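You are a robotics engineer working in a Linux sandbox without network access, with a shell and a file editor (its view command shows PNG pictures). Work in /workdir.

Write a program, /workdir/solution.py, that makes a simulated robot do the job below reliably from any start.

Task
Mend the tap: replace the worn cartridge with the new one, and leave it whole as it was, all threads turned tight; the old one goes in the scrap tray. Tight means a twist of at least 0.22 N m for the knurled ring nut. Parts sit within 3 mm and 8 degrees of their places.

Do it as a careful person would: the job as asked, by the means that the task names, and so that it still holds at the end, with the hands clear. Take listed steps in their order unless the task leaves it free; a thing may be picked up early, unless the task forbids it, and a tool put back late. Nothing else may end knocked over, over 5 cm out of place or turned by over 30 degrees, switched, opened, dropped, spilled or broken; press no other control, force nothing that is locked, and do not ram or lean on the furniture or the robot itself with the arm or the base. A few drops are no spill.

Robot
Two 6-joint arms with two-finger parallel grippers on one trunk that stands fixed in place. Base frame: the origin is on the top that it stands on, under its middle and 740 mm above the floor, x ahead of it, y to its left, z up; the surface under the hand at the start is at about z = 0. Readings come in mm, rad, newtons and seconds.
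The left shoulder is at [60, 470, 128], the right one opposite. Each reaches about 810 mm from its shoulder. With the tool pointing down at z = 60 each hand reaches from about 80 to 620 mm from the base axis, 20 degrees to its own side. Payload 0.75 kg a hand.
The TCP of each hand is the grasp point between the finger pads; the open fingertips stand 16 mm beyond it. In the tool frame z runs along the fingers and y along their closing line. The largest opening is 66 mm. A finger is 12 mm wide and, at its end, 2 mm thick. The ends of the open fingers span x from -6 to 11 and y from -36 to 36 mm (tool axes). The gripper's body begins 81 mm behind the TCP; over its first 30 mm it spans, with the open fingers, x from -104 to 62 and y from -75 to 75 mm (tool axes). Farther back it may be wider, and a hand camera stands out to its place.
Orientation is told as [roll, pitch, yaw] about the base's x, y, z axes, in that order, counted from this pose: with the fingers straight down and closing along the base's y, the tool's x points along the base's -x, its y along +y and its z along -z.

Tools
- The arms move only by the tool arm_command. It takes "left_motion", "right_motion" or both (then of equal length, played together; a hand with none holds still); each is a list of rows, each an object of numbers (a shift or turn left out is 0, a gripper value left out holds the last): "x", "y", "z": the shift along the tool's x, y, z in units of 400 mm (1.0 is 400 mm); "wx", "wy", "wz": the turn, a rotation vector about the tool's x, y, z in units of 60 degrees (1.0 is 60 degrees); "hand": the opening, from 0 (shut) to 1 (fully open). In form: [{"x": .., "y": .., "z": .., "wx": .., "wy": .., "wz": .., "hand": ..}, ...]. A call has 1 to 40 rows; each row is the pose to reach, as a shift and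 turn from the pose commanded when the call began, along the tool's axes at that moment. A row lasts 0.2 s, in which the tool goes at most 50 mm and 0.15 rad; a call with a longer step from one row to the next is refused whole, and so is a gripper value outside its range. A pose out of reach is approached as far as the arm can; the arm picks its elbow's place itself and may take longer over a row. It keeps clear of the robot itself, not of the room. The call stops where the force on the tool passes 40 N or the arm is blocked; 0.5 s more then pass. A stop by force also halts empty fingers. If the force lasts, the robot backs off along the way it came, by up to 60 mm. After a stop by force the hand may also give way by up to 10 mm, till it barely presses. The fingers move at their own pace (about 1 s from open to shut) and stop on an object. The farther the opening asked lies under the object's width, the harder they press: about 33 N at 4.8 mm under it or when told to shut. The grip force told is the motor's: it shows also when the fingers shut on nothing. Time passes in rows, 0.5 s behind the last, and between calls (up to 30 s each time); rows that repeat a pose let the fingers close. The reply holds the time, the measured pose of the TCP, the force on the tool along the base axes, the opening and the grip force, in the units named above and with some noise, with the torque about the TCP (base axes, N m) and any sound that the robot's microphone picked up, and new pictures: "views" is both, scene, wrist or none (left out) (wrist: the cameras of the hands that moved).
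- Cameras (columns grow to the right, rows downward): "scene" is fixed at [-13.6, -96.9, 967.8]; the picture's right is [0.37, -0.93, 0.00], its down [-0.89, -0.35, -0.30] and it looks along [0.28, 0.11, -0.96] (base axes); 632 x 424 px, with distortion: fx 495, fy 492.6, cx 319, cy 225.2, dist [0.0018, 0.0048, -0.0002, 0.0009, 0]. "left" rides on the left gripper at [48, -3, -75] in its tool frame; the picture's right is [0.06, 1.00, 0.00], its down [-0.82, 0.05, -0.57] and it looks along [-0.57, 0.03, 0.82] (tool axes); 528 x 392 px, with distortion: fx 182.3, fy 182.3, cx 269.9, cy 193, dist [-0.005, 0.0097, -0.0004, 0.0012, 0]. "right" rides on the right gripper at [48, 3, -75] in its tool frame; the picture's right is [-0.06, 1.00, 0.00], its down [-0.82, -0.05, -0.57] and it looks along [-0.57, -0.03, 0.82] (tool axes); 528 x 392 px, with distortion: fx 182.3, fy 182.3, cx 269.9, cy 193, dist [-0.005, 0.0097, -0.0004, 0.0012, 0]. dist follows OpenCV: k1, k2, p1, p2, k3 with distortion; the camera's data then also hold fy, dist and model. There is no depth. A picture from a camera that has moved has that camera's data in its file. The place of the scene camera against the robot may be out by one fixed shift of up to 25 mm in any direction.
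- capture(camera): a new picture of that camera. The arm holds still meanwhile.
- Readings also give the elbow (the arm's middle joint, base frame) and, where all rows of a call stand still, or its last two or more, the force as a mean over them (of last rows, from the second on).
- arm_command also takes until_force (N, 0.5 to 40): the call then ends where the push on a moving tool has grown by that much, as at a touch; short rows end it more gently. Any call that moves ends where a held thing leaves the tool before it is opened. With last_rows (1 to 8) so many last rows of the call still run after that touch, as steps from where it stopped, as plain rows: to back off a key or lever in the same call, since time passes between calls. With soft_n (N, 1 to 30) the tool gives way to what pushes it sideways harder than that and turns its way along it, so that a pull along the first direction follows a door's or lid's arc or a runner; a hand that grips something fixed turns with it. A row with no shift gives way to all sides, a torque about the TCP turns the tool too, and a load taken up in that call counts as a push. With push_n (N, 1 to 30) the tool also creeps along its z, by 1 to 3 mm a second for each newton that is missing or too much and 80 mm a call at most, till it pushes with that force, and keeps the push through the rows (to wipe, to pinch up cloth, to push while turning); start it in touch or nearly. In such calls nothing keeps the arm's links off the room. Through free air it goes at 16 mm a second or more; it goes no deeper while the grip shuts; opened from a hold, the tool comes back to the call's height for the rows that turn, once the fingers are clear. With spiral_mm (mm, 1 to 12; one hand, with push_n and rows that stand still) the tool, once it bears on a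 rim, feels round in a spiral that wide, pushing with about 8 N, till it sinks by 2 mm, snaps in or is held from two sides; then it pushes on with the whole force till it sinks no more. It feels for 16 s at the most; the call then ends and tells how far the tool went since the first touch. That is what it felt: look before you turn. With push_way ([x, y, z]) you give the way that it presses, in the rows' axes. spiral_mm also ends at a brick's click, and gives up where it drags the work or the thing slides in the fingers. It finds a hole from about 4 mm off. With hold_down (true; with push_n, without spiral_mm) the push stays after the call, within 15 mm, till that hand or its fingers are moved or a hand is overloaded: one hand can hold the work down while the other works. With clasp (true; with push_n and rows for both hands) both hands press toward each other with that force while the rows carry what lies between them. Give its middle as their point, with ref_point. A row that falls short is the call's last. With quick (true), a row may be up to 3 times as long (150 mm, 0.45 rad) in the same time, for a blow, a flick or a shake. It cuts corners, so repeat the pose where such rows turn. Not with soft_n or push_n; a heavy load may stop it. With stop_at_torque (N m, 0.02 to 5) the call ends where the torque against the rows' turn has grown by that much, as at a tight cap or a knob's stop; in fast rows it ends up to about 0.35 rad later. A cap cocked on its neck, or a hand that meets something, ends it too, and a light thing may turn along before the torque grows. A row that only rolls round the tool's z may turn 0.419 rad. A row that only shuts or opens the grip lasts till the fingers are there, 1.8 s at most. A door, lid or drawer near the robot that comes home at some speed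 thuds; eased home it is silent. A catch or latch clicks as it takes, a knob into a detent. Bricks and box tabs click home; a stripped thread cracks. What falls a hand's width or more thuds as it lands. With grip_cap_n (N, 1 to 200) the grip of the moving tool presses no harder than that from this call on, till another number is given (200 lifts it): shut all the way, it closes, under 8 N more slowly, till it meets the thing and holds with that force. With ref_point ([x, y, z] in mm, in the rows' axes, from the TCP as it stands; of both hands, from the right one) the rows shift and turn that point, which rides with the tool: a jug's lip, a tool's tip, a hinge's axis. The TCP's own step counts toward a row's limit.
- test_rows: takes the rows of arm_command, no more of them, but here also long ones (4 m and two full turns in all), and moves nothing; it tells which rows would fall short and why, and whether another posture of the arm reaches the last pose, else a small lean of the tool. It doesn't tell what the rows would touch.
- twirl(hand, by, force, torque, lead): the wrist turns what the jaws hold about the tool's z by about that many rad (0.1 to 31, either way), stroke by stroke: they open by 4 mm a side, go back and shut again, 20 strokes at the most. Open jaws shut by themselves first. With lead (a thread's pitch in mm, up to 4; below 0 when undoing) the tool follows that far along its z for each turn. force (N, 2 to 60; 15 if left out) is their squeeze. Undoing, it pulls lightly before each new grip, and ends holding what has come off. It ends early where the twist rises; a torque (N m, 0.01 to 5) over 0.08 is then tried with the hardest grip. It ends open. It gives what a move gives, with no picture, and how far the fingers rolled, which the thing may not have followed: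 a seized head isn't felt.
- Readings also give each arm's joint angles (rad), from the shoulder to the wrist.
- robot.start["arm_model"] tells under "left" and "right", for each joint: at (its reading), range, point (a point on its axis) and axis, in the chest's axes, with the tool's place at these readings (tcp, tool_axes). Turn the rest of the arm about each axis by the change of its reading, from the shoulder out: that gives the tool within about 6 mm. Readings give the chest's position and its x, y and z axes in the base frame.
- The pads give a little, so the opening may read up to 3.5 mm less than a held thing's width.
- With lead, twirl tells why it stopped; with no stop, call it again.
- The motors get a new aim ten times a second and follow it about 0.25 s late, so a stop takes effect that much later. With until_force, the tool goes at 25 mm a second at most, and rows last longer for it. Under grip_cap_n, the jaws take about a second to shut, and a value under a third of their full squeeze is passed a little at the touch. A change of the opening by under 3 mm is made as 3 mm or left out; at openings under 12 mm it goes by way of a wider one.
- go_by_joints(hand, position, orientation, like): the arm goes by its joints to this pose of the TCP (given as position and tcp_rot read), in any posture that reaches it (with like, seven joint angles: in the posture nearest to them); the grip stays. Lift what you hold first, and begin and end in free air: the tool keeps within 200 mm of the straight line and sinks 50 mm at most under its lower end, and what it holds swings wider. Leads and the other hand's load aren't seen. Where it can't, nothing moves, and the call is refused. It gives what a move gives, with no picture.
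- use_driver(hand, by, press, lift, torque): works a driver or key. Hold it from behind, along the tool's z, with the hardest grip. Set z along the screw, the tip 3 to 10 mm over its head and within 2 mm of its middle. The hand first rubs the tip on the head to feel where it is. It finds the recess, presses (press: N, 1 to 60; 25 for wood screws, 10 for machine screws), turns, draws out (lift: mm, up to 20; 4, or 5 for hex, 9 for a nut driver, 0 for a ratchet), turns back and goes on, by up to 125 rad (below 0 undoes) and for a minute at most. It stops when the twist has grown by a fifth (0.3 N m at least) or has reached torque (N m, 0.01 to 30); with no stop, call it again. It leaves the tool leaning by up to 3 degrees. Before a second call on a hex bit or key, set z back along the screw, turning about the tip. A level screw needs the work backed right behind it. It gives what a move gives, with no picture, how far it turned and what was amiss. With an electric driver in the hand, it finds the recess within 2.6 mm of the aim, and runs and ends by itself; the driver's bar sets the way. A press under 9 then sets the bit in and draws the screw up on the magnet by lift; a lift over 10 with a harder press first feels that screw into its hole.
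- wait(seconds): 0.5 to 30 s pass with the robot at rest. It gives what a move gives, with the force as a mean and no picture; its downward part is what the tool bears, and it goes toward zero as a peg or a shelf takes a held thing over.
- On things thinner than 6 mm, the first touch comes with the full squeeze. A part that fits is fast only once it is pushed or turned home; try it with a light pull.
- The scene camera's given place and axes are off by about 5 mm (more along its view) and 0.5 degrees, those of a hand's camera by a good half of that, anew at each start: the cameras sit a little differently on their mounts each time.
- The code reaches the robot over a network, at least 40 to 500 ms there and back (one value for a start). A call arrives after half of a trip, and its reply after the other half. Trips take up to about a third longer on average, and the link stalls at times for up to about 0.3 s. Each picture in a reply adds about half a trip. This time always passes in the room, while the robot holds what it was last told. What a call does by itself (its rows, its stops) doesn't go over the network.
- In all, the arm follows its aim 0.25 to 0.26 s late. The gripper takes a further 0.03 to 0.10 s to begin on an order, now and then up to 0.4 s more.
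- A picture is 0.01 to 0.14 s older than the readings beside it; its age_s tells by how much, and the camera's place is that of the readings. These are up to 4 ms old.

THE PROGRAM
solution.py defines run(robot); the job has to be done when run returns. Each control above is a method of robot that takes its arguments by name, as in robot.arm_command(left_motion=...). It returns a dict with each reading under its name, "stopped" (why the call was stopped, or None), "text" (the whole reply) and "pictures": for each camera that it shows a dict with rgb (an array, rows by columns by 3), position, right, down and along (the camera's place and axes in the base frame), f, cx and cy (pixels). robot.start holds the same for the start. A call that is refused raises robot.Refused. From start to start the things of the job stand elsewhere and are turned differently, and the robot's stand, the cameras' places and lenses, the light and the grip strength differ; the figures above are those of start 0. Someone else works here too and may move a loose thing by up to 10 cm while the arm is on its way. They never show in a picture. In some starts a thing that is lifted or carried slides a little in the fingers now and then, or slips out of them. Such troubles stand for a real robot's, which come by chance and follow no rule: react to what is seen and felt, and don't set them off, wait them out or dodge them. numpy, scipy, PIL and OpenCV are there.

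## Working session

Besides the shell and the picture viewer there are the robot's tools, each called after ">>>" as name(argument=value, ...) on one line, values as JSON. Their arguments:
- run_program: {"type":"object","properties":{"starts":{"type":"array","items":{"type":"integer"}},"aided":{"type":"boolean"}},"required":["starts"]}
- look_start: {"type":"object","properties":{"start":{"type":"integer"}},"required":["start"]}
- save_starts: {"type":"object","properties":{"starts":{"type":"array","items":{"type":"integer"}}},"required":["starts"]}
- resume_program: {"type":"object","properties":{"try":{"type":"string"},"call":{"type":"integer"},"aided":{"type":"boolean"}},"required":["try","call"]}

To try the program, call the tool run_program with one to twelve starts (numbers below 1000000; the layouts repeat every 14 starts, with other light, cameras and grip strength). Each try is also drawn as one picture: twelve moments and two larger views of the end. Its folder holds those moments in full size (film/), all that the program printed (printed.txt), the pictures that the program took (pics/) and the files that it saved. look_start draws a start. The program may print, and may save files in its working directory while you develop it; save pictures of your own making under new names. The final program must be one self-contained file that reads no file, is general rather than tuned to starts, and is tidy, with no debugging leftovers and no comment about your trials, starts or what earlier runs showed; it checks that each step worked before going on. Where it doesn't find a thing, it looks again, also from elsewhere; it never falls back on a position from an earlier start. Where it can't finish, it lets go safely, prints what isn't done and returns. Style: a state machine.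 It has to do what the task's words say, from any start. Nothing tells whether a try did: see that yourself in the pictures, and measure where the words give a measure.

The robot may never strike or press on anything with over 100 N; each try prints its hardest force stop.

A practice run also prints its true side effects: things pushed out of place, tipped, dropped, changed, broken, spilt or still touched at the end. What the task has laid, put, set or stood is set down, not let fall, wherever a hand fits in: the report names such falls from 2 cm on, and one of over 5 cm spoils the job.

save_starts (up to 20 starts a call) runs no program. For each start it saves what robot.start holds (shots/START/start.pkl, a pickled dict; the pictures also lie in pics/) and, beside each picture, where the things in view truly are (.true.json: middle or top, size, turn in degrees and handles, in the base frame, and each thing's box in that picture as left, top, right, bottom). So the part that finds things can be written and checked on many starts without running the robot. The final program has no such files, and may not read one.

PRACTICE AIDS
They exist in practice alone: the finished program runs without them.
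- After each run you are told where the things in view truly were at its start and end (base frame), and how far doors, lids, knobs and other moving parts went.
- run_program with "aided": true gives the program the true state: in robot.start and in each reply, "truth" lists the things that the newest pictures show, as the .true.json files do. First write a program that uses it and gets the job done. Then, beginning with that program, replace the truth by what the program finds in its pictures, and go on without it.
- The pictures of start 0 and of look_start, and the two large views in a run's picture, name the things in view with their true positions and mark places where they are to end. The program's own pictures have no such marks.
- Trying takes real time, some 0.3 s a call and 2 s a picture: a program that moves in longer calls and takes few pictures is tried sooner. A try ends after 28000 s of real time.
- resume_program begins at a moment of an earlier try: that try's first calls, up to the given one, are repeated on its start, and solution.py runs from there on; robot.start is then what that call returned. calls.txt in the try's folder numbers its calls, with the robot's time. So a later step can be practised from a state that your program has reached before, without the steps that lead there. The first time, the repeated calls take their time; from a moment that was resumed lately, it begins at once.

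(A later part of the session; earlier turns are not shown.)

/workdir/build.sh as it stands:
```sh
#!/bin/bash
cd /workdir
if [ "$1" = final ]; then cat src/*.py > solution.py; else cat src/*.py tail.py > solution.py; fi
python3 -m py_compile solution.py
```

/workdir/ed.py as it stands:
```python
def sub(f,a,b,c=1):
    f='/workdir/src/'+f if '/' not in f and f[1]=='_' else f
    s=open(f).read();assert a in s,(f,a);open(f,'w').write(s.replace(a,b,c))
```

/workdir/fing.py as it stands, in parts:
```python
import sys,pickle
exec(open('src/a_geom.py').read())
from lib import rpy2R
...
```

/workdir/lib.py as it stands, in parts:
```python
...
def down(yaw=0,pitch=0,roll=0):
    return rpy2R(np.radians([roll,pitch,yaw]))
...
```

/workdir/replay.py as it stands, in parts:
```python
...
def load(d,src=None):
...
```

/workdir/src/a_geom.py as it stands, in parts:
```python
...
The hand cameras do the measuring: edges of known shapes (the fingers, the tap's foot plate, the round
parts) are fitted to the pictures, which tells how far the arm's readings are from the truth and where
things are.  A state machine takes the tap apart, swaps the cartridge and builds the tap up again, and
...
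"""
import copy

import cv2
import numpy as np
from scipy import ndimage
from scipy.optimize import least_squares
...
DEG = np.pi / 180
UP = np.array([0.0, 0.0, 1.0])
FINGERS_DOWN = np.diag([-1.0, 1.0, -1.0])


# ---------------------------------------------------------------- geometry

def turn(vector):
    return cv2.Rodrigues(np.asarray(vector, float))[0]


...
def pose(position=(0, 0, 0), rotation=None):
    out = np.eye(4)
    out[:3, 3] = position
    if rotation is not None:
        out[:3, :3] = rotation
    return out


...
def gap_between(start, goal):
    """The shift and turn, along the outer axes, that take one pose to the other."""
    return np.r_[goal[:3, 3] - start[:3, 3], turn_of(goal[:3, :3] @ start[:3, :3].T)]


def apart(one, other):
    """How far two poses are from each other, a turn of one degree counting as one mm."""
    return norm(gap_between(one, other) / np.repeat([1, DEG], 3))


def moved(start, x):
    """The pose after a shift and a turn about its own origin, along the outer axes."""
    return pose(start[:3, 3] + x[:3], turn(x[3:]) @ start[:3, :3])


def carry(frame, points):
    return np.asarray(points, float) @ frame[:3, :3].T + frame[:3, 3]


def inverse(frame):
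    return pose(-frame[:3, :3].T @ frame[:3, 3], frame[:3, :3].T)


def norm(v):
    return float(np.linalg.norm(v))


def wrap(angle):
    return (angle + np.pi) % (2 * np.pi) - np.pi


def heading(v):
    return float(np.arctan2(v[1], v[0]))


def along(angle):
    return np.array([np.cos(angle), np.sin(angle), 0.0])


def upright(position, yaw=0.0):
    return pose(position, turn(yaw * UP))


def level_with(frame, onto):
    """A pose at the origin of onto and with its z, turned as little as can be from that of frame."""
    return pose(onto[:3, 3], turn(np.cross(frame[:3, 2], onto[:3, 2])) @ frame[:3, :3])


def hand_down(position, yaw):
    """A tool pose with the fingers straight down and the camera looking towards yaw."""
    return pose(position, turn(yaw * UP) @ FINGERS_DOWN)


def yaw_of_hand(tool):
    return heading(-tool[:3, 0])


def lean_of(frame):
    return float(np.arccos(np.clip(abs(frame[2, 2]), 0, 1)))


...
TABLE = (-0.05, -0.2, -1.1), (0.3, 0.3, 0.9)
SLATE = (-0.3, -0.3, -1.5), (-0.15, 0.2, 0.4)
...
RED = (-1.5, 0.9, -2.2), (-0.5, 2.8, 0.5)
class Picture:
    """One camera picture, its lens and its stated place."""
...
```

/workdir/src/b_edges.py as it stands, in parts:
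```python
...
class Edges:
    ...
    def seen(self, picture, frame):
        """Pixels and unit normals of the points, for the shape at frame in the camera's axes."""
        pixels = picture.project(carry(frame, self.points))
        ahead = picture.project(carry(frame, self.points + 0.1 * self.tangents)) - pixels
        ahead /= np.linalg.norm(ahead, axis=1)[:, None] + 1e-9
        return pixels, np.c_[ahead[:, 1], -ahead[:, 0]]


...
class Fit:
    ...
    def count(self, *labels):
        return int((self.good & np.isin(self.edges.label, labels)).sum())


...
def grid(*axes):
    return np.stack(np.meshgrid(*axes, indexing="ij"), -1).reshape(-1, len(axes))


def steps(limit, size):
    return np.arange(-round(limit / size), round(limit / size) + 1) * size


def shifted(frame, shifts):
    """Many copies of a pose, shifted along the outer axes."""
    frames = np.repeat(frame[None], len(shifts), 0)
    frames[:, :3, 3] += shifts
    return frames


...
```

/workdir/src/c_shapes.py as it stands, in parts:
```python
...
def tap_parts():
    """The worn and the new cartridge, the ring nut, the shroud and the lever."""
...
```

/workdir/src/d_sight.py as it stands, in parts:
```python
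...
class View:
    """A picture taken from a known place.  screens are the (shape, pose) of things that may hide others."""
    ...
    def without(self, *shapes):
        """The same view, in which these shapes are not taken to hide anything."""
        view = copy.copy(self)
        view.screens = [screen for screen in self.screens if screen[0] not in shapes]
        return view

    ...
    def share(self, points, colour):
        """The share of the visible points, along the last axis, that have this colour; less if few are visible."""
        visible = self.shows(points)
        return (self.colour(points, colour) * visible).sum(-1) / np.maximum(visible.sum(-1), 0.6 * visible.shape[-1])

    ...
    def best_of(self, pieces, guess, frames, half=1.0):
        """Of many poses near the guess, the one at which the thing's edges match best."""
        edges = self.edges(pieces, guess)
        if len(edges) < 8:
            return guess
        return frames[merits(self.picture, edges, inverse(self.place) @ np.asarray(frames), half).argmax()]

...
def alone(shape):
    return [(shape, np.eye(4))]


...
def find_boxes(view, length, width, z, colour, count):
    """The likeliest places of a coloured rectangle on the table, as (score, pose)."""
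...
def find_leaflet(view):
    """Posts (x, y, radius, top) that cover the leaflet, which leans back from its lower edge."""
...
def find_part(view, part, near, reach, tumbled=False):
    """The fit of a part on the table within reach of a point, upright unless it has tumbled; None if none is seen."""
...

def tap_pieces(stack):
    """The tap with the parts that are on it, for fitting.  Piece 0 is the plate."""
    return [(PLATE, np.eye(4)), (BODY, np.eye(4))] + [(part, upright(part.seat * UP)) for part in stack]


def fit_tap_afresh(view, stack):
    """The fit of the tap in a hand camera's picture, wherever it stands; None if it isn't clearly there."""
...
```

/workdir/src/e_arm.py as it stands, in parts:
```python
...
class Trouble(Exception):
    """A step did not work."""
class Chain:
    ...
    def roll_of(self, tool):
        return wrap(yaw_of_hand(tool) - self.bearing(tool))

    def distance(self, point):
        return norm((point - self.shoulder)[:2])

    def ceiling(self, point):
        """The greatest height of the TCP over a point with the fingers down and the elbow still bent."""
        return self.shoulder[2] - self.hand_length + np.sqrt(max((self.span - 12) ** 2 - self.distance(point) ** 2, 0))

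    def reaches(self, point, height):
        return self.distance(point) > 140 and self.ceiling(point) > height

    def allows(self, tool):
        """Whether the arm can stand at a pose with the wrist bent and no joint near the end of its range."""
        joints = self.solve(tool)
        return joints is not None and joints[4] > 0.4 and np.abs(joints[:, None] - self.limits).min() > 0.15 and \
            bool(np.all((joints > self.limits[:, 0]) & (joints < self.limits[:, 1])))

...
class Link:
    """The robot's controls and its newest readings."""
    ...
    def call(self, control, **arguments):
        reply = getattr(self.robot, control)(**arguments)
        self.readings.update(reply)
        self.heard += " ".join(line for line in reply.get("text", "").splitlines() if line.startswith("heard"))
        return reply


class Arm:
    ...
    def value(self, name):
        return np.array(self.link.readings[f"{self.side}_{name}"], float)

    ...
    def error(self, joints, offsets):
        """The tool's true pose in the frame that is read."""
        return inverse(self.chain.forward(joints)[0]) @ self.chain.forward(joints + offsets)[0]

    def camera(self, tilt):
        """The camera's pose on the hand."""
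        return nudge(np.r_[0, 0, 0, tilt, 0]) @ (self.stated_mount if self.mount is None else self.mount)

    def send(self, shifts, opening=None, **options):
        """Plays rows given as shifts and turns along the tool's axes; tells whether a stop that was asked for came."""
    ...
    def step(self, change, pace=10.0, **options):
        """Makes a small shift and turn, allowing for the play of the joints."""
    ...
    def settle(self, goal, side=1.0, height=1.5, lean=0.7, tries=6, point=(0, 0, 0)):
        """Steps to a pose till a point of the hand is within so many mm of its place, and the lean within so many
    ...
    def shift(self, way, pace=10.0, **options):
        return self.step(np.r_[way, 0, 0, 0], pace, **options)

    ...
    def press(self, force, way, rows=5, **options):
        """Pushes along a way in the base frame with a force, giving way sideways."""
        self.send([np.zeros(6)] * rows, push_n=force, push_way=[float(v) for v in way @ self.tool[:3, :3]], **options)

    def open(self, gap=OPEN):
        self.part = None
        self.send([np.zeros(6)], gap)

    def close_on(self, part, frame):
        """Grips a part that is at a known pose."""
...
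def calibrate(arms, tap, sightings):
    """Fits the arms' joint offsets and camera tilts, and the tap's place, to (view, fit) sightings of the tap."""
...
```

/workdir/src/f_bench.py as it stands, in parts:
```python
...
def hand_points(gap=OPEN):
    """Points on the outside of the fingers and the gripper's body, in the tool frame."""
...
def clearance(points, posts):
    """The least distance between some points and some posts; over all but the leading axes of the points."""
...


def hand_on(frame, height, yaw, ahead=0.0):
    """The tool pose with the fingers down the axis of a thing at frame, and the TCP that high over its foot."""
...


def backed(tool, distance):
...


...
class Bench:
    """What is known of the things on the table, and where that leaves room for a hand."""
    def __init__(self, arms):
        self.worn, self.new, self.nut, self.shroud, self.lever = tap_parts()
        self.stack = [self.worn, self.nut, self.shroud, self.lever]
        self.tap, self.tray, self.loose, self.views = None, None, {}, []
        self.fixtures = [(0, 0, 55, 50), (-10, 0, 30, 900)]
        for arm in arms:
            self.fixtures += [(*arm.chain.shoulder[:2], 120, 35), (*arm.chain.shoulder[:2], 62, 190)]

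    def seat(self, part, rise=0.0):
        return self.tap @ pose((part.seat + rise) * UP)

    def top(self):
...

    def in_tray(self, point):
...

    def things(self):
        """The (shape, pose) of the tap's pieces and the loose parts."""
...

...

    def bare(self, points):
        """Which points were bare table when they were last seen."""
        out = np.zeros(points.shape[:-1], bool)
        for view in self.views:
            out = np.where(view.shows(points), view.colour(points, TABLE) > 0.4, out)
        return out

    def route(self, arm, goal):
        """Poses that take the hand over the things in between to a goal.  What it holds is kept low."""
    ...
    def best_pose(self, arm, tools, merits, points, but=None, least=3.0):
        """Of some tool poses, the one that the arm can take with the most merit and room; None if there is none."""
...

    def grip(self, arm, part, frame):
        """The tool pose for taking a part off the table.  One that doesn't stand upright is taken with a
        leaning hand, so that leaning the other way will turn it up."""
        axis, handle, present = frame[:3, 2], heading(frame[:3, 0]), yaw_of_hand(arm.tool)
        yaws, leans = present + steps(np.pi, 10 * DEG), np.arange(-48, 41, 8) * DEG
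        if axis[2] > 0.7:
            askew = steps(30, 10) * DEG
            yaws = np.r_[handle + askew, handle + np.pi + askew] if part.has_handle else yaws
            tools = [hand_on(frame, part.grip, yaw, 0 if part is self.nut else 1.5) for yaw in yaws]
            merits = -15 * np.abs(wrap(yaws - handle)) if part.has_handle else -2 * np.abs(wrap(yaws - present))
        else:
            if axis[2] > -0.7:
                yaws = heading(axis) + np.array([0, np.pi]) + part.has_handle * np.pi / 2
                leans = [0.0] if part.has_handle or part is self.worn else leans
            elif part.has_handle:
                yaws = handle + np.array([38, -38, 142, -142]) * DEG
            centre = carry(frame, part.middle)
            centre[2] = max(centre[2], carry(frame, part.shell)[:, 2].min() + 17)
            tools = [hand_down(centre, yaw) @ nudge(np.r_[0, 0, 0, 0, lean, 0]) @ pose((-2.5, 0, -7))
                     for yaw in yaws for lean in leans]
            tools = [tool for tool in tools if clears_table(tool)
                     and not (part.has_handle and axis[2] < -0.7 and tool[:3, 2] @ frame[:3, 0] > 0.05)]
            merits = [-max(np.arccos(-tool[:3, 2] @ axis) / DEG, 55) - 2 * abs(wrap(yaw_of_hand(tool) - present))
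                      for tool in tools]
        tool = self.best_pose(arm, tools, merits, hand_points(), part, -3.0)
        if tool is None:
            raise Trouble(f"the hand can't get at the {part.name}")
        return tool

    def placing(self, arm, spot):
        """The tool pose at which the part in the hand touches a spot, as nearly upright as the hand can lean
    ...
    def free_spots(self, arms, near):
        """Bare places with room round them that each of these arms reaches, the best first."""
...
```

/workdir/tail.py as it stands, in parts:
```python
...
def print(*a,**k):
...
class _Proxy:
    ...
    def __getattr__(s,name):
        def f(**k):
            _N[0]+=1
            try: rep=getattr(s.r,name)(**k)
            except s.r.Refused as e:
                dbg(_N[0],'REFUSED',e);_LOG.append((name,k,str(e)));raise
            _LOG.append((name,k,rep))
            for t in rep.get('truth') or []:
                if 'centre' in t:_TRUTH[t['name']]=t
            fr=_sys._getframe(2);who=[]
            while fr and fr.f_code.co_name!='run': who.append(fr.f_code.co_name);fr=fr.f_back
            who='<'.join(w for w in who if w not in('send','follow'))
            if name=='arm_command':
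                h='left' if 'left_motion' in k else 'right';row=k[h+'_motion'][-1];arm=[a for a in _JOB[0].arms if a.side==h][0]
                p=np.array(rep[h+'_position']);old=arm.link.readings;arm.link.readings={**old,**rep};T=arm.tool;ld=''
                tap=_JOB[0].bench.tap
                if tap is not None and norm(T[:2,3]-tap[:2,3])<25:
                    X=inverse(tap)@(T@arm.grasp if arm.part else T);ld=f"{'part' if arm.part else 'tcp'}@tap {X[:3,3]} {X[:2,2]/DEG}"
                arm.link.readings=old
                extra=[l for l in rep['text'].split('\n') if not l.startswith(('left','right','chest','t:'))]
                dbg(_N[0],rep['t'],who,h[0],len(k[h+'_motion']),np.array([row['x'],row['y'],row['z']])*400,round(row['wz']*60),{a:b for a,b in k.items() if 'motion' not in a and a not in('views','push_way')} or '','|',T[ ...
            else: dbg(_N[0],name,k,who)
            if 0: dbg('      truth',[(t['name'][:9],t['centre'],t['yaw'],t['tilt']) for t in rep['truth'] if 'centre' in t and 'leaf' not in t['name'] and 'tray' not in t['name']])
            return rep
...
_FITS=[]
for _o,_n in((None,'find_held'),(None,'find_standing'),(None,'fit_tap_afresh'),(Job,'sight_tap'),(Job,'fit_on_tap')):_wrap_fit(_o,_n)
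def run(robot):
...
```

```bash
cd /workdir; cp src/g_job.py old_g_job.py.txt; cat > src/g_job.py <<'EOF'


# ---------------------------------------------------------------- the worker

class Worker:
    """The moves and looks that the steps of the job are made of.  main is the arm that works at the tap."""

    def __init__(self, robot):
        self.link = Link(robot)
        self.arms = [Arm(self.link, side) for side in ("left", "right")]
        self.bench = Bench(self.arms)
        self.arm = self.main = None
        self.sightings, self.scene_shift, self.tap_yaw = [], np.zeros(3), 0.0

    def travel(self, goal):
        self.arm.go(*self.bench.route(self.arm, goal), pace=30 if self.arm.part else 45)

    def stand_aside(self, arm):
        side = np.sign(arm.chain.shoulder[1])
        goal = hand_down((220, 330 * side, 300), -side * np.pi / 2)
        if norm(gap_between(arm.tool, goal)[:3]) > 30:
            arm.go(*(self.bench.route(arm, goal) if self.bench.tap is not None else [goal]))

    def use(self, arm):
        """Changes over to an arm, whose errors are measured when it is first needed."""
        if self.arm not in (None, arm):
            self.stand_aside(self.arm)
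        self.arm = arm
        if self.main and not arm.measured:
            foot = self.bench.tap[:3, 3]
            bearing = heading(foot - arm.chain.shoulder)
            while not arm.chain.reaches(foot, 225):
                foot = foot - 20 * along(bearing)
            self.measure([hand_down(foot + 215 * UP, bearing + roll) for roll in (-0.7, 0.7)])

    def measure(self, tools):
        """Looks at the tap from some poses, and fits the arms' errors to what is seen; gives the tap's pose."""
        arm, tap, pieces = self.arm, self.bench.tap, tap_pieces(self.bench.stack)
        for tool in tools:
            self.travel(tool)
            view = arm.look(self.bench.loose.items())
            guess = view.best_of(pieces, tap, shifted(tap, grid(steps(14, 2), steps(14, 2), steps(12, 4))), 1.5)
            fit = view.fit(pieces, guess, view.tool, [3, 3, 3, 1, 1, 1.5], (5, 3, 2, 1.5))
            if fit.share(0) > 0.7 and fit.share() > 0.6:
                self.sightings.append((view, fit))
                tap = calibrate(self.arms, tap, self.sightings)
        arm.measured = True
        return tap

    def scene_view(self):
        picture = Picture(self.link.call("capture", camera="scene")["pictures"]["scene"])
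        view = View(picture, pose(self.scene_shift) @ picture.place)
        view.screens = self.bench.things()
        return view

    def look(self):
        view = self.arm.look(self.bench.things())
        self.bench.review(view)
        return view

    def views_round(self, place):
        """Views of the table from more and more places, beginning near a point."""
        for point in [place * [1, 1, 0], None] + list(grid([330, 150], [-280, -90, 90, 280], [0.0])):
            if point is None:
                self.stand_aside(self.arm)
                yield self.scene_view()
                continue
            arm = self.arm if self.arm.chain.reaches(point, 215) else min(self.arms, key=lambda each: each.chain.distance(point))
            for roll in (0, 2.1, -2.1):
                tool = hand_down(point + 205 * UP, heading(point - arm.chain.shoulder) + roll)
                if self.bench.best_pose(arm, [tool], [0], hand_points(), least=15) is not None:
                    self.use(arm)
                    self.travel(tool)
                    yield self.look()

    def sight_tap(self, view, stack):
        """Corrects the tap's pose by a view from close by."""
        fit = view.without(PLATE, BODY, *stack).fit(tap_pieces(stack), self.bench.tap, view.tool, [1, 1, 1, 0.25, 0.25, 0.6])
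        if fit.share(0) > 0.6 and fit.count(0) > 20:
            self.bench.tap = fit.pose
        return fit

    def view_top(self):
        """Looks at the tap from above; gives the fit of its topmost part, or None if that isn't there."""
        bench, part = self.bench, self.bench.stack[-1]
        self.use(self.main)
        self.travel(hand_on(bench.tap, bench.top() + 36, self.tap_yaw))
        view = self.look()
        self.sight_tap(view, bench.stack[:-1])
        fit = find_on_tap(view, part, bench.seat(part))
        if fit and abs(fit.rise) < 2:
            self.sight_tap(view, bench.stack)
            fit = find_on_tap(view, part, bench.seat(part))
        return fit

    def take_hold(self, part, frame, tool):
        """Brings the open hand round a part, along its fingers, and grips it."""
        arm = self.arm
        clear = backed(tool, 22 - carry(inverse(tool) @ frame, part.shell)[:, 2].min())
        arm.go(clear, pace=20)
        arm.settle(clear, side=2.5, height=5, lean=2, tries=2)
        arm.go(backed(tool, 7), pace=20)
        arm.settle(tool, side=0.9 if part is self.bench.nut else 1.3)
        arm.close_on(part, frame)

    def let_go(self):
        """Opens the fingers and draws the hand back off the part."""
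        arm = self.arm
        clear = 30 - carry(arm.grasp, arm.part.shell)[:, 2].min()
        arm.open(min(OPEN, arm.width + 18))
        arm.go(backed(arm.tool, clear), pace=20)
        arm.open()

    def on_tap(self):
        """The position of the foot of the part in the hand, in the tap's axes."""
        return carry(inverse(self.bench.tap), self.arm.load[:3, 3])

    def slide_to(self, height):
        """Moves the part in the hand along the tap's axis till its foot is at a height."""
        arm, way = self.arm, np.sign(height - self.on_tap()[2])
        for _ in range(20):
            now = self.on_tap()[2]
            if (now - height) * way > -3:
                return
            goal = level_with(arm.load, self.bench.tap @ pose((now + np.clip(height - now, -10, 10)) * UP))
            arm.step(gap_between(arm.tool, goal @ inverse(arm.grasp)), pace=4)
        raise Trouble(f"the {arm.part.name} does not slide along the tap")

    def set_down(self, spot):
        """Lowers the part in the hand onto a spot till it is felt to touch, and lets go."""
        arm, part, tool = self.arm, self.arm.part, self.bench.placing(self.arm, spot)
        if tool is None:
            raise Trouble(f"there is no room for the {part.name}")
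        self.travel(pose(14 * UP) @ tool)
        arm.settle(pose(9 * UP) @ tool, side=4, height=4, lean=1.5, tries=2)
        for _ in range(5):
            before = arm.tool[2, 3] - tool[2, 3]
            touched = arm.shift(-(max(before, 0) + 9) * UP, pace=3, until_force=5)
            height = arm.tool[2, 3] - tool[2, 3]
            if touched and (height < 2.5 or before - height < 0.7 and height < 15):
                break
        else:
            raise Trouble(f"the {part.name} did not come down on the table")
        frame = pose(-height * UP) @ arm.load
        self.bench.loose[part] = level_with(frame, upright(np.r_[frame[:2, 3], spot[2]])) if frame[2, 2] > 0.9 else frame
        self.let_go()

    def grip_nut(self, frame, roll):
        """Grips the ring nut on the tap, anew if it is in the hand, with the wrist rolled so far."""
        arm, nut = self.arm, self.bench.nut
        yaw = arm.chain.bearing(frame) + roll
        if not arm.part:
            self.travel(hand_on(self.bench.tap, self.bench.top() + 30, yaw))
            return self.take_hold(nut, frame, hand_on(frame, nut.grip, yaw))
        arm.open()
        arm.roll(arm.chain.roll_of(arm.tool) - roll)
        arm.settle(hand_on(frame, nut.grip, yaw), side=0.9)
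        arm.close_on(nut, frame)

    def lifts(self):
        """Tries with a light pull whether the nut in the hand is off its thread; leaves it lifted if it is."""
        arm, low = self.arm, self.arm.tool[2, 3]
        for _ in range(3):
            arm.shift(6 * self.bench.tap[:3, 2], pace=3)
            if arm.tool[2, 3] - low > 5:
                return True
            if arm.value("contact_force")[2] < -12:
                break
        arm.shift((low - arm.tool[2, 3] - 2) * UP, pace=3)
        return False

    def turn_tight(self, last):
        """Turns the nut in the hand on till the wrist's roll is last; tells whether it got tight before that."""
        arm = self.arm
        for _ in range(8):
            left = arm.chain.roll_of(arm.tool) - last
            if left < 0.15:
                break
            if arm.roll(left, pace=0.07, stop_at_torque=0.15):
                twists = []
                while len(twists) < (18 if max(twists, default=0) > TWIST / 2 else 8):
                    arm.send([(0, 0, 0, 0, 0, 0.025)] * 4)
                    twists.append(arm.value("wrist_torque")[2])
                    if twists[-1] > TWIST or max(twists) > max(LEAST_TWIST, twists[-1] + 0.06):
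                        break
                if max(twists) > LEAST_TWIST:
                    print(f"    the ring nut took a twist of {max(twists):.2f} N m")
                    return True
        return False


# ---------------------------------------------------------------- the job

class Job(Worker):
    """The state machine.  Each state is a method that returns the next one."""

    def __init__(self, robot):
        super().__init__(robot)
        self.part, self.done, self.last_place = None, set(), np.array([250.0, 0, 0])
        self.pushes = Counter()

    def run(self):
        state, setbacks = self.survey, Counter()
        for _ in range(150):
            print(f"{self.link.readings['t']:6.0f} s  {state.__name__} {self.part.name if self.part else ''}")
            try:
                state = state()
            except (Trouble, self.link.robot.Refused) as trouble:
                print(f"Setback: {trouble}")
                setbacks[state.__name__, self.part] += 1
                state = self.recover if max(setbacks.values()) < 5 else None
            if state is None:
                break
        self.withdraw()

    def survey(self):
        """Finds the tap, and measures the errors of the arms on it."""
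        bench = self.bench
        for arm in self.arms:
            self.stand_aside(arm)
        scene, wrists = self.scene_view(), [arm.look() for arm in self.arms]
        afar = [(view, fit) for view in wrists for fit in [fit_tap_afresh(view, bench.stack)] if fit]
        for lead in [fit.pose for _, fit in afar] + [box for _, box in find_boxes(scene, 120, 100, 8, SLATE, 4)]:
            foot = lead[:3, 3] * [1, 1, 0]
            arm = min(self.arms, key=lambda each: each.chain.distance(foot))
            if not arm.chain.reaches(foot, 230) or norm(foot) < 100:
                continue
            self.use(arm)
            across = min((heading(lead[:3, 0]) + side * np.pi / 2 for side in (-1, 1)),
                         key=lambda yaw: abs(arm.chain.roll_of(hand_down(foot, yaw))))
            arm.go(hand_down(foot + min(260, arm.chain.ceiling(foot)) * UP, across))
            view = arm.look()
            fit = fit_tap_afresh(view, bench.stack)
            if fit:
                break
        else:
            raise Trouble("the tap is not found")
        self.sightings = [(view, fit)]
        bench.tap = calibrate(self.arms, fit.pose, self.sightings)
        self.sightings += [(far, seen) for far, seen in afar if apart(seen.pose, fit.pose) < 80]
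        self.tap_yaw = bench.view_yaw(arm)
        low, high = bench.stroke(arm)
        rolls = sorted(np.clip([-1.8, 0, 1.8], low, high), key=lambda roll: -abs(wrap(self.tap_yaw - arm.chain.bearing(bench.tap)) - roll))
        yaws = [arm.chain.bearing(bench.tap) + roll for roll in rolls[:2]] + [self.tap_yaw]
        bench.tap = self.measure([hand_on(bench.tap, 215, yaw) for yaw in yaws])
        for view in wrists:
            view.tool = view.reading @ view.arm.error(view.joints, view.arm.offsets)
            view.place = view.tool @ view.arm.camera(view.arm.camera_tilt)
        frames = shifted(bench.tap, grid(steps(42, 2), steps(42, 2), [0.0]))
        self.scene_shift = bench.tap[:3, 3] - scene.best_of(tap_pieces(bench.stack), bench.tap, frames, 1.5)[:3, 3]
        scene.place = pose(self.scene_shift) @ scene.place
        self.main, bench.views = arm, wrists + [scene]
        return self.take_stock

    def take_stock(self):
        """Notes where the other things are, and how the lever stands."""
        bench = self.bench
        for view in bench.views:
            view.screens = bench.things()
        bench.fixtures += find_leaflet(bench.views[-1])
        fits = [fit for fit in (find_part(view, bench.new, self.last_place, 400) for view in bench.views) if fit]
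        if fits:
            bench.loose[bench.new] = upright(max(fits, key=lambda fit: fit.score).pose[:3, 3] * [1, 1, 0])
        bench.tray = find_tray(*bench.views)
        fit = self.view_top()
        if fit:
            bench.lever_turn = wrap(heading(fit.pose[:3, 0]) - heading(bench.tap[:3, 0]))
        return self.choose

    def choose(self):
        """Picks the part to deal with next, and what to do with it."""
        bench = self.bench
        for self.part in bench.parts:
            if self.part not in bench.stack and self.part not in bench.loose:
                return self.search
        if bench.tray is None:
            return self.search_tray
        if bench.worn in bench.stack:
            self.part = bench.stack[-1]
            return self.unscrew if self.part is bench.nut else self.take_off
        self.part = next((part for part in bench.parts if part not in self.done), None)
        if self.part is None:
            return None
        if self.part in bench.stack:
            return self.tighten if self.part is bench.nut else self.check_seat
        if self.part is bench.worn and bench.in_tray(bench.loose[self.part][:3, 3]):
            return self.check_tray
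        return self.fetch

    def deliver(self):
        """Decides where the part in the hand goes."""
        bench, arm = self.bench, self.arm
        if self.part is bench.worn:
            return self.scrap if bench.tray is not None and arm.chain.reaches(bench.tray[:3, 3], 120) else self.park
        due = self.part is next(part for part in bench.parts if part not in self.done)
        return self.put_on if due and arm is self.main and bench.can_mount(arm, self.tap_yaw) else self.park

    def missing(self):
        """Strikes a part off the place where it was thought to be."""
        bench = self.bench
        if self.part in bench.stack:
            bench.stack.remove(self.part)
        self.last_place = bench.loose.pop(self.part, bench.tap)[:3, 3]
        print(f"Setback: the {self.part.name} is not where it was")
        return self.search

    def take_off(self):
        """Grips the topmost part of the tap."""
        fit = self.view_top()
        if fit is None:
            return self.missing
        self.take_hold(self.part, fit.pose, hand_on(fit.pose, self.part.grip, self.tap_yaw, 1.5))
        return self.lift_off

    def unscrew(self):
        """Turns the ring nut off stroke by stroke, with a light pull after each."""
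        bench, fit = self.bench, self.view_top()
        if fit is None:
            return self.missing
        low, high = bench.stroke(self.arm)
        for turned in np.arange(0, 40, high - low):
            rise = min(fit.rise + PITCH * turned / (2 * np.pi), max(fit.rise, 6))
            self.grip_nut(level_with(fit.pose, bench.seat(bench.nut, rise)), low)
            self.arm.roll(low - high)
            if self.lifts():
                return self.lift_off
        raise Trouble("the ring nut does not come off")

    def lift_off(self):
        """Draws the part in the hand up off the tap."""
        self.bench.stack.remove(self.part)
        self.slide_to(self.bench.top() + 12)
        return self.deliver

    def arm_onward(self):
        """The arm that brings the present part to its end."""
        if self.part is self.bench.worn and self.bench.tray is not None:
            return min(self.arms, key=lambda arm: arm.chain.distance(self.bench.tray[:3, 3]))
        return self.main

    def park(self):
        """Stands the part in the hand on a bare spot from where it can be taken on."""
        bench, arm, onward = self.bench, self.arm, self.arm_onward()
        for spot in bench.free_spots([arm, onward], arm.load[:3, 3])[:60]:
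            tool = bench.placing(arm, spot)
            if tool is not None and bench.grip(onward, self.part, upright(spot, heading((tool @ arm.grasp)[:3, 0]))) is not None:
                with suppress(Trouble):
                    way = bench.route(arm, pose(30 * UP) @ tool)
                    break
        else:
            raise Trouble(f"there is no room for the {self.part.name}")
        arm.go(*way, pace=30)
        self.look()
        self.set_down(spot)
        return self.choose

    def fetch(self):
        """Picks a part up from the table, once a close look has shown it where it was expected."""
        bench, part = self.bench, self.part
        arms = sorted(self.arms, key=lambda arm: arm is not self.arm_onward())
        for _ in range(5):
            frame = bench.loose[part]
            arm = next((arm for arm in arms if bench.grip(arm, part, frame) is not None), None)
            if arm is None:
                raise Trouble(f"no hand can get at the {part.name}")
            self.use(arm)
            planned = bench.grip(arm, part, frame)
            self.travel(backed(planned, 62))
            view = self.look()
            fit = find_part(view, part, carry(frame, part.middle), 130, frame[2, 2] < 0.9)
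            if fit is None:
                return self.missing
            frame = bench.loose[part] = level_with(fit.pose, upright(fit.pose[:3, 3])) if fit.pose[2, 2] > 0.9 else fit.pose
            tool = bench.grip(arm, part, frame)
            if tool is not None and apart(tool, planned) < 14:
                self.take_hold(part, frame, tool)
                del bench.loose[part]
                arm.go(pose(20 * UP) @ arm.tool, pace=12)
                self.look()
                return self.deliver
        raise Trouble(f"the {part.name} is not seen clearly")

    def scrap(self):
        """Stands the worn cartridge in the middle of the tray."""
        bench, arm = self.bench, self.arm
        for _ in range(4):
            spot = np.r_[bench.tray[:2, 3], 4]
            tool = bench.placing(arm, spot)
            if tool is None:
                return self.park
            self.travel(pose(42 * UP) @ tool)
            bench.tray = find_tray(self.look())
            if bench.tray is None:
                return self.park
            if norm(bench.tray[:2, 3] - spot[:2]) < 25:
                self.set_down(np.r_[bench.tray[:2, 3], 4])
                return self.choose
        raise Trouble("the tray is not seen clearly")

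    def check_tray(self):
        """Makes sure by sight that the worn cartridge is in the tray."""
        bench, place = self.bench, self.bench.loose[self.part][:3, 3]
        for view in chain([self.look()], islice(self.views_round(place), 3)):
            fit, tray = find_part(view, self.part, place, 130, True), find_tray(view)
            if fit and tray is not None:
                bench.loose[self.part], bench.tray = fit.pose, tray
                if bench.in_tray(carry(fit.pose, self.part.middle)):
                    self.done.add(self.part)
                return self.choose
        return self.missing

    def put_on(self):
        """Puts the part in the hand on the tap: the nut is started on its thread, the others are pushed home."""
        bench, arm, part, yaw = self.bench, self.arm, self.part, self.tap_yaw
        self.travel(bench.mounting(arm, bench.top() + 20, yaw))
        self.sight_tap(self.look(), bench.stack)
        if not bench.can_mount(arm, yaw):
            return self.park
        if part is bench.nut:
            low, high = bench.stroke(arm)
            yaw = arm.chain.bearing(bench.tap) + high
            self.travel(bench.mounting(arm, bench.top() + 20, yaw))
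        arm.settle(bench.mounting(arm, bench.top() + 10, yaw), side=1.5, height=4, point=arm.grasp[:3, 3])
        self.slide_to(part.entry + 8)
        self.sight_tap(self.look(), bench.stack)
        arm.settle(bench.mounting(arm, part.entry + 3, yaw), side=0.9, height=2, tries=8, point=arm.grasp[:3, 3])
        down, self.link.heard = -bench.tap[:3, 2], ""
        arm.press(8, down, rows=15)
        if part is bench.nut:
            arm.roll(high - low, push_n=6)
        else:
            if self.on_tap()[2] > part.entry - 4:
                arm.press(10, down, spiral_mm=4)
            if self.on_tap()[2] > part.entry - 4:
                self.slide_to(bench.top() + 12)
                raise Trouble(f"the {part.name} does not go on")
            arm.press(FIRM_PUSH, down, rows=15)
        bench.stack.append(part)
        self.let_go()
        return self.choose

    def check_seat(self):
        """Makes sure by sight, and by its click if it has one, that the topmost part is home."""
        bench, part, fit = self.bench, self.part, self.view_top()
        if fit is None:
            return self.missing
        miss = gap_between(bench.seat(part), fit.pose)
        print(f"    it sits {fit.rise:.1f} mm over its seat{', and has clicked' if 'snap' in self.link.heard else ''}")
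        if fit.rise > 14 or norm(miss[3:5]) > 4 * DEG or part.has_handle and abs(miss[5]) > 4.5 * DEG:
            return self.take_off
        felt = part is bench.new or "snap" in self.link.heard or self.pushes[part] > 1
        if felt and fit.rise < (1.3 if self.pushes[part] < 2 else 2.5):
            self.done.add(part)
            return self.choose
        return self.push_home if self.pushes[part] < 2 else self.take_off

    def push_home(self):
        """Presses on the topmost part with the fingertips."""
        bench, arm, part = self.bench, self.arm, self.part
        self.pushes[part] += 1
        tool = hand_on(bench.seat(part), part.height + 16, self.tap_yaw, 2.5)
        arm.open(38 if part is bench.shroud else 0)
        arm.settle(backed(tool, 14), height=3)
        arm.press(FIRM_PUSH + 2, -bench.tap[:3, 2], rows=20)
        arm.go(backed(tool, 25), pace=15)
        arm.open()
        return self.check_seat

    def tighten(self):
        """Turns the ring nut on stroke by stroke till it is tight, and makes sure by sight that it is down."""
        bench, fit = self.bench, self.view_top()
        if fit is None:
            return self.missing
        if fit.rise > 10 or lean_of(inverse(bench.tap) @ fit.pose) > 4 * DEG:
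            return self.take_off
        low, high = bench.stroke(self.arm)
        for turned in np.arange(0, 2 * np.pi * (max(fit.rise, 0) / PITCH + 1.5), high - low):
            rise = max(fit.rise - PITCH * turned / (2 * np.pi), 0)
            self.grip_nut(level_with(fit.pose, bench.seat(bench.nut, rise)), high)
            if fit.rise > 5 and not turned:
                self.arm.roll(high - low, push_n=6)
            elif self.turn_tight(low):
                break
        else:
            raise Trouble("the ring nut does not get tight")
        self.let_go()
        fit = self.view_top()
        if fit and fit.rise > 1.8:
            print(f"Setback: the ring nut has jammed {fit.rise:.1f} mm over its seat")
            return self.unscrew
        self.done.add(bench.nut)
        return self.choose

    def recover(self):
        """Gets the hand free after a setback, and finds out what has become of the part."""
        bench, arm, part = self.bench, self.arm, self.arm and self.arm.part
        if self.main is None:
            return self.survey
        if part is None:
            arm.open()
            arm.go(backed(arm.tool, 30), pace=15)
            return self.choose
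        self.last_place = carry(arm.load, part.middle)
        over_tap = norm(self.on_tap()[:2]) < 12 and self.on_tap()[2] < bench.top() + 25
        if over_tap and (arm.gap < 4 or self.on_tap()[2] < bench.top() + 3):
            bench.stack += [part] * (part not in bench.stack)
            self.let_go()
            return self.choose
        bench.loose.pop(part, None)
        if arm.gap < 4:
            arm.part = None
            arm.go(backed(arm.tool, 30), pace=15)
            arm.open()
            return self.choose
        sunk = arm.gap < arm.width - 7
        arm.width, arm.grasp = arm.gap, pose(24 * sunk * UP) @ arm.grasp
        arm.go(pose(20 * UP) @ arm.tool, pace=12)
        self.look()
        return self.park if sunk else self.deliver

    def search(self):
        """Looks for a part whose place is not known."""
        for view in self.views_round(self.last_place):
            fit = find_part(view, self.part, self.last_place, 400, True)
            if fit:
                self.bench.loose[self.part] = fit.pose
                return self.choose
        raise Trouble(f"the {self.part.name} is not found")

    def search_tray(self):
        for view in self.views_round(self.arm.tool[:3, 3]):
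            self.bench.tray = find_tray(view)
            if self.bench.tray is not None:
                return self.choose
        raise Trouble("the tray is not found")

    def withdraw(self):
        """Puts down what is still in the hand, takes the hand out of the way and says how the job stands."""
        failures = Trouble, self.link.robot.Refused
        if self.arm and self.arm.part:
            with suppress(*failures):
                self.part = self.arm.part
                self.let_go() if self.part in self.bench.stack else self.park()
        if self.arm:
            with suppress(*failures):
                self.stand_aside(self.arm)
        undone = [part.name for part in self.bench.parts if part not in self.done]
        print(f"Not done: these are not in their places: {', '.join(undone)}." if undone else "The tap is mended.")


def run(robot):
    Job(robot).run()
EOF
cat ed.py; python3 - <<'EOF'
from ed import sub
sub('src/a_geom.py','import copy\n','import copy\nfrom collections import Counter\nfrom contextlib import suppress\nfrom itertools import chain, islice\n')
sub('src/a_geom.py','FINGERS_DOWN = np.diag([-1.0, 1.0, -1.0])\n','''FINGERS_DOWN = np.diag([-1.0, 1.0, -1.0])
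FIRM_PUSH = 28      # N, for the push fits
PITCH = 1.5         # of the ring nut's thread
TWIST = 0.42        # N m, read at the wrist: what makes the nut tight, the joint's friction and a margin
LEAST_TWIST = 0.34  # N m, enough where the fingers slide before that
''')
sub('src/d_sight.py','def tap_pieces(stack):','''def find_on_tap(view, part, seat):
    """The fit of the tap's topmost part, with how far it rises over its seat; None if it isn't there."""
    view = view.without(part)
    guess = view.best_of(alone(part), seat, shifted(seat, np.arange(-2, 22, 1.0)[:, None] * UP))
    fit = view.fit(alone(part), guess, guess, [0.4, 0.4, 3, 0.5, 0.5, 8])
    fit.rise = float(carry(inverse(seat), fit.pose[:3, 3])[2])
    return fit if fit.share() > 0.45 and view.share(carry(fit.pose, part.face), part.colour) > 0.3 else None


def find_tray(*views):
    """The pose of the red tray in the view that shows it best; None if none does."""
    score, frame = max((find_boxes(view, 130, 110, 26, RED, 1)[0] for view in views), key=lambda box: box[0])
    return frame if score > 0.25 else None


def tap_pieces(stack):''')
sub('src/f_bench.py','''        self.worn, self.new, self.nut, self.shroud, self.lever = tap_parts()
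''','''        self.parts = self.worn, self.new, self.nut, self.shroud, self.lever = tap_parts()
''')
sub('src/f_bench.py','''self.tap, self.tray, self.loose, self.views = None, None, {}, []''','''self.tap, self.tray, self.loose, self.views, self.lever_turn = None, None, {}, [], 0.0''')
sub('src/f_bench.py','''        return self.tap @ pose((part.seat + rise) * UP)''','''        return self.tap @ upright((part.seat + rise) * UP, self.lever_turn * part.has_handle)''')
sub('src/f_bench.py','''    def bare(self, points):''','''    def review(self, view):
        """Keeps a new view, and finds again the parts that it shows to have been moved."""
        self.views = self.views[:3] + self.views[3:][-2:] + [view]
        for part, frame in list(self.loose.items()):
            if frame[2, 2] > 0.9 and view.without(part).share(carry(frame, part.face), TABLE) > 0.7:
                fit = find_part(view, part, frame[:3, 3], 130)
                if fit:
                    self.loose[part] = fit.pose
                    view.screens = [(shape, fit.pose if shape is part else at) for shape, at in view.screens]

    def bare(self, points):''')
sub('src/f_bench.py','''    def grip(self, arm, part, frame):
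        """The tool pose for taking a part off the table.  One that doesn't stand upright is taken with a
        leaning hand, so that leaning the other way will turn it up."""''','''    def view_yaw(self, arm):
        """The hand's yaw for work at the tap: from behind the spout the camera sees the most of it."""
        askew = steps(np.pi, 5 * DEG)
        tools = [hand_on(self.tap, self.top() + 40, heading(self.tap[:3, 0]) + each) for each in askew]
        tool = self.best_pose(arm, tools, -40 * np.abs(askew), hand_points(), least=10)
        if tool is None:
            raise Trouble("the hand can't get at the tap")
        return yaw_of_hand(tool)

    def stroke(self, arm):
        """The ends of the longest range of the wrist's roll in which the hand turns freely over the tap."""
        rolls = steps(2.7, 0.1)
        tools = [hand_on(self.tap, self.nut.seat + self.nut.grip, arm.chain.bearing(self.tap) + roll) for roll in rolls]
        posts = np.array(self.fixtures)
        ranges, _ = ndimage.label([clearance(carry(tool, hand_points()), posts) > 10 for tool in tools])
        free = rolls[ranges == np.r_[0, np.bincount(ranges)[1:]].argmax()]
        return free.min(), free.max()

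    def mounting(self, arm, height, yaw):
        """The tool pose at which the part in the hand is on the tap's axis, with its foot at a height."""
        onto = self.seat(arm.part, height - arm.part.seat)
        if not arm.part.has_handle:
            onto = level_with(upright((0, 0, 0), yaw - yaw_of_hand(arm.tool)) @ arm.load, onto)
        return onto @ inverse(arm.grasp)

    def can_mount(self, arm, yaw):
        """Whether the part sits well enough in the hand to be put on the tap."""
        part, tool = arm.part, self.mounting(arm, self.top() + 20, yaw)
        off, _, height = carry(inverse(arm.grasp), np.zeros(3)) @ turn(heading(arm.grasp[0, :3]) * UP)
        most_off, most_lean = (3, 3.5 * DEG) if part is self.nut else (8, 14 * DEG)
        return (abs(off) < most_off and abs(height - part.grip) < 9 and -arm.grasp[2, 2] > np.cos(most_lean)
                and abs(arm.chain.roll_of(tool)) < ROLL_RANGE and arm.chain.allows(tool)
                and clearance(carry(tool, hand_points()), np.array(self.fixtures)) > 5)

    def grip(self, arm, part, frame):
        """The tool pose for taking a part off the table; None if there is none.  A part that doesn't stand
        upright is taken with a leaning hand, so that leaning the other way will turn it up."""
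        if not arm.chain.reaches(frame[:3, 3], 110):
            return None''')
sub('src/f_bench.py','''            merits = -15 * np.abs(wrap(yaws - handle)) if part.has_handle else -2 * np.abs(wrap(yaws - present))
''','''            merits = -2 * np.abs(wrap(yaws - present))
            if part.has_handle:
                roll = wrap(yaws - handle + heading(self.seat(part)[:3, 0]) - arm.chain.bearing(self.tap))
                merits = -15 * np.abs(wrap(yaws - handle)) - 60 * (np.abs(roll) > ROLL_RANGE - 0.1)
''')
sub('src/f_bench.py','''        tool = self.best_pose(arm, tools, merits, hand_points(), part, -3.0)
        if tool is None:
            raise Trouble(f"the hand can't get at the {part.name}")
        return tool
''','''        return self.best_pose(arm, tools, merits, hand_points(), part, -3.0)
''')
sub('tail.py',"(None,'find_standing'),(None,'fit_tap_afresh'),(Job,'sight_tap'),(Job,'fit_on_tap')","(None,'find_part'),(None,'fit_tap_afresh'),(Worker,'sight_tap'),(None,'find_on_tap')")
EOF
./build.sh; python3 -m pyflakes solution.py 2>&1 | head; cat redo.py replay.py tl.sh
```

```text
def sub(f,a,b,c=1):
    f='/workdir/src/'+f if '/' not in f and f[1]=='_' else f
    s=open(f).read();assert a in s,(f,a);open(f,'w').write(s.replace(a,b,c))
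python3.13: No module named pyflakes
"regenerates debug.txt of a run by replaying it"
import sys,os,tempfile,shutil
from replay import *
d=os.path.abspath(sys.argv[1]);r=Fake(d);r.log=r.log[:int(sys.argv[2])] if len(sys.argv)>2 else r.log
code=open(d+'/solution.py').read().split('# ==== dev tail')[0]+open('/workdir/tail.py').read().replace("_pk.dump((_LOG,_FITS),open('log.pkl','wb'));","")
os.chdir(d);G={'__name__':'x'};exec(compile(code,'sol','exec'),G)
try: G['run'](r)
except End: pass
import pickle,sys,glob,os
import numpy as np
class End(BaseException): pass
class Fake:
    class Refused(Exception): pass
    def __init__(s,d):
        s.log,s.fits=pickle.load(open(d+'/log.pkl','rb'));s.start=s.log[0][2];s.i=0
    def __getattr__(s,name):
        def f(**k):
            s.i+=1
            if s.i>=len(s.log): raise End()
            n,k0,rep=s.log[s.i]
            if n!=name: raise End()
            if isinstance(rep,str): raise s.Refused(rep)
            return rep
        return f
def load(d,src=None):
    "replays run d through its own program (or src); returns globals, job"
    G={'__name__':'x'};code=open(src or d+'/solution.py').read().split('# ==== dev tail')[0];exec(compile(code,'sol','exec'),G)
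    r=Fake(d);job=G['Job'](r)
    try: job.run()
    except End: print('replay ended at call',r.i)
    except Exception as e:
        import traceback;traceback.print_exc();G['tb']=sys.exc_info()[2]
    return G,job,r
def frames(G):
    tb=G['tb'];out=[]
    while tb: out.append(tb.tb_frame.f_locals);tb=tb.tb_next
    return out
#!/bin/bash
# last N call lines of a run
grep -v "^  File\|^    [a-z_~^]\|^$\|Traceback\|^   *[~^]" runs/$1/debug.txt | tail -n ${2:-10} | cut -c1-${3:-260}
```

```bash
cd /workdir; cat > lint.py <<'EOF'
"undefined and unused names in the final build"
import ast,builtins,glob,re,symtable
src=''.join(open(f).read() for f in sorted(glob.glob('/workdir/src/*.py')))
top=symtable.symtable(src,'s','exec');known={s.get_name() for s in top.get_symbols() if s.is_assigned() or s.is_imported() or s.is_namespace()}|set(dir(builtins))
def walk(t):
    for s in t.get_symbols():
        if s.is_global() and s.is_referenced() and s.get_name() not in known: print('undefined',s.get_name(),'in',t.get_name())
    for c in t.get_children(): walk(c)
walk(top)
tree=ast.parse(src);defs=[n.name for n in ast.walk(tree) if isinstance(n,(ast.FunctionDef,ast.ClassDef))]+[n for n in known if n not in dir(builtins)]
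for d in set(defs):
    if not d.startswith('__') and len(re.findall(r'\b'+d+r'\b',src))<2: print('unused',d)
attrs={n.attr for n in ast.walk(tree) if isinstance(n,ast.Attribute) and isinstance(n.ctx,ast.Store)}|set(defs)
for n in ast.walk(tree):
    if isinstance(n,ast.Attribute) and isinstance(n.ctx,ast.Load) and n.attr not in attrs:
        b=n.value;b=b.id if isinstance(b,ast.Name) else b.attr if isinstance(b,ast.Attribute) else ''
        if b in('self','bench','arm','part','chain','view','fit','link'): print('attr?',b,n.attr,n.lineno)
print(len(src.split('\n')),'lines; longest',max(map(len,src.split('\n'))))
EOF
python3 - <<'EOF'
from ed import sub
sub('src/g_job.py','''            self.done.add(part)
            return self.choose
        return self.push_home''','''            self.done.add(part)
            self.link.heard = ""
            return self.choose
        return self.push_home''')
EOF
python3 lint.py; ./build.sh; grep -n "heard" runs/016_start0/debug.txt | cut -c1-60,200-400 | head
```

```text
undefined self in top
undefined part in top
unused on_level
1794 lines; longest 139
37:21 44.9 step<slide_to<lift_off l 6 [ -0.6   0.5 -20.2] 0 
63:37 70.1 step<slide_to<lift_off l 6 [ -1.9  -0.3 -22.3] 0 
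409:295 477.0 press<put_on l 15 [0. 0. 0.] 0 {'push_n': 28} 
```

>>> run_program(starts=[0,4], aided=true)

```text
start 0: the program ran to its end; ended at 670 s after 355 calls; force stops 0; side effects: none; picture: runs/020_start0/film.png
truly, at the start (base frame, mm): new cartridge middle [325.0, 1.0, 31.0], turned 120.0 degrees; chrome shroud middle [215.0, 50.0, 99.0], turned -90.0 degrees; tap lever middle [215.0, 18.0, 137.0], turned -90.0 degrees; scrap tray top [212.0, -259.0, 4.0], turned -172.0 degrees; scrap tray middle [212.0, -259.0, 15.0], turned -172.0 degrees; mixer tap leaflet middle [569.0, -110.0, 133.0], turned -110.0 degrees
truly, at the end (base frame, mm): new cartridge middle [215.0, 49.0, 109.0], turned 160.0 degrees; knurled ring nut middle [215.0, 50.0, 100.0], turned -100.0 degrees; chrome shroud middle [212.0, 34.0, 123.0], turned -75.0 degrees; tap lever middle [354.0, 79.0, 13.0], turned -90.0 degrees; worn cartridge middle [214.0, -263.0, 35.0], turned -137.0 degrees; scrap tray top [212.0, -259.0, 4.0], turned -172.0 degrees; scrap tray middle [212.0, -259.0, 15.0], turned -172.0 degrees
Setback: the ring nut slipped in the fingers
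Setback: the shroud is not where it was
Setback: the shroud is not where it was
Setback: the shroud is not where it was
Setback: the shroud is not where it was
Setback: the shroud is not where it was
Setback: no hand can get at the shroud
Setback: no hand can get at the shroud
Setback: no hand can get at the shroud
Setback: no hand can get at the shroud
Setback: no hand can get at the shroud
Not done: these are not in their places: shroud, lever.
cpu 51

start 4: the program ran to its end; ended at 607 s after 297 calls; force stops 0; side effects: none; picture: runs/020_start4/film.png
truly, at the start (base frame, mm): new cartridge middle [277.0, -227.0, 31.0], turned -170.0 degrees; chrome shroud middle [215.0, -50.0, 99.0], turned -90.0 degrees; tap lever middle [215.0, -82.0, 137.0], turned -90.0 degrees; scrap tray top [225.0, -400.0, 4.0], turned -90.0 degrees; scrap tray middle [225.0, -400.0, 15.0], turned -90.0 degrees
truly, at the end (base frame, mm): new cartridge middle [215.0, -49.0, 109.0], turned 116.0 degrees; chrome shroud middle [215.0, -50.0, 99.0], turned -78.0 degrees; tap lever middle [215.0, -81.0, 137.0], turned -90.0 degrees; worn cartridge middle [224.0, -400.0, 35.0], turned -16.0 degrees; scrap tray top [225.0, -400.0, 4.0], turned -90.0 degrees; scrap tray middle [225.0, -400.0, 15.0], turned -90.0 degrees
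The tap is mended.
cpu 19
```

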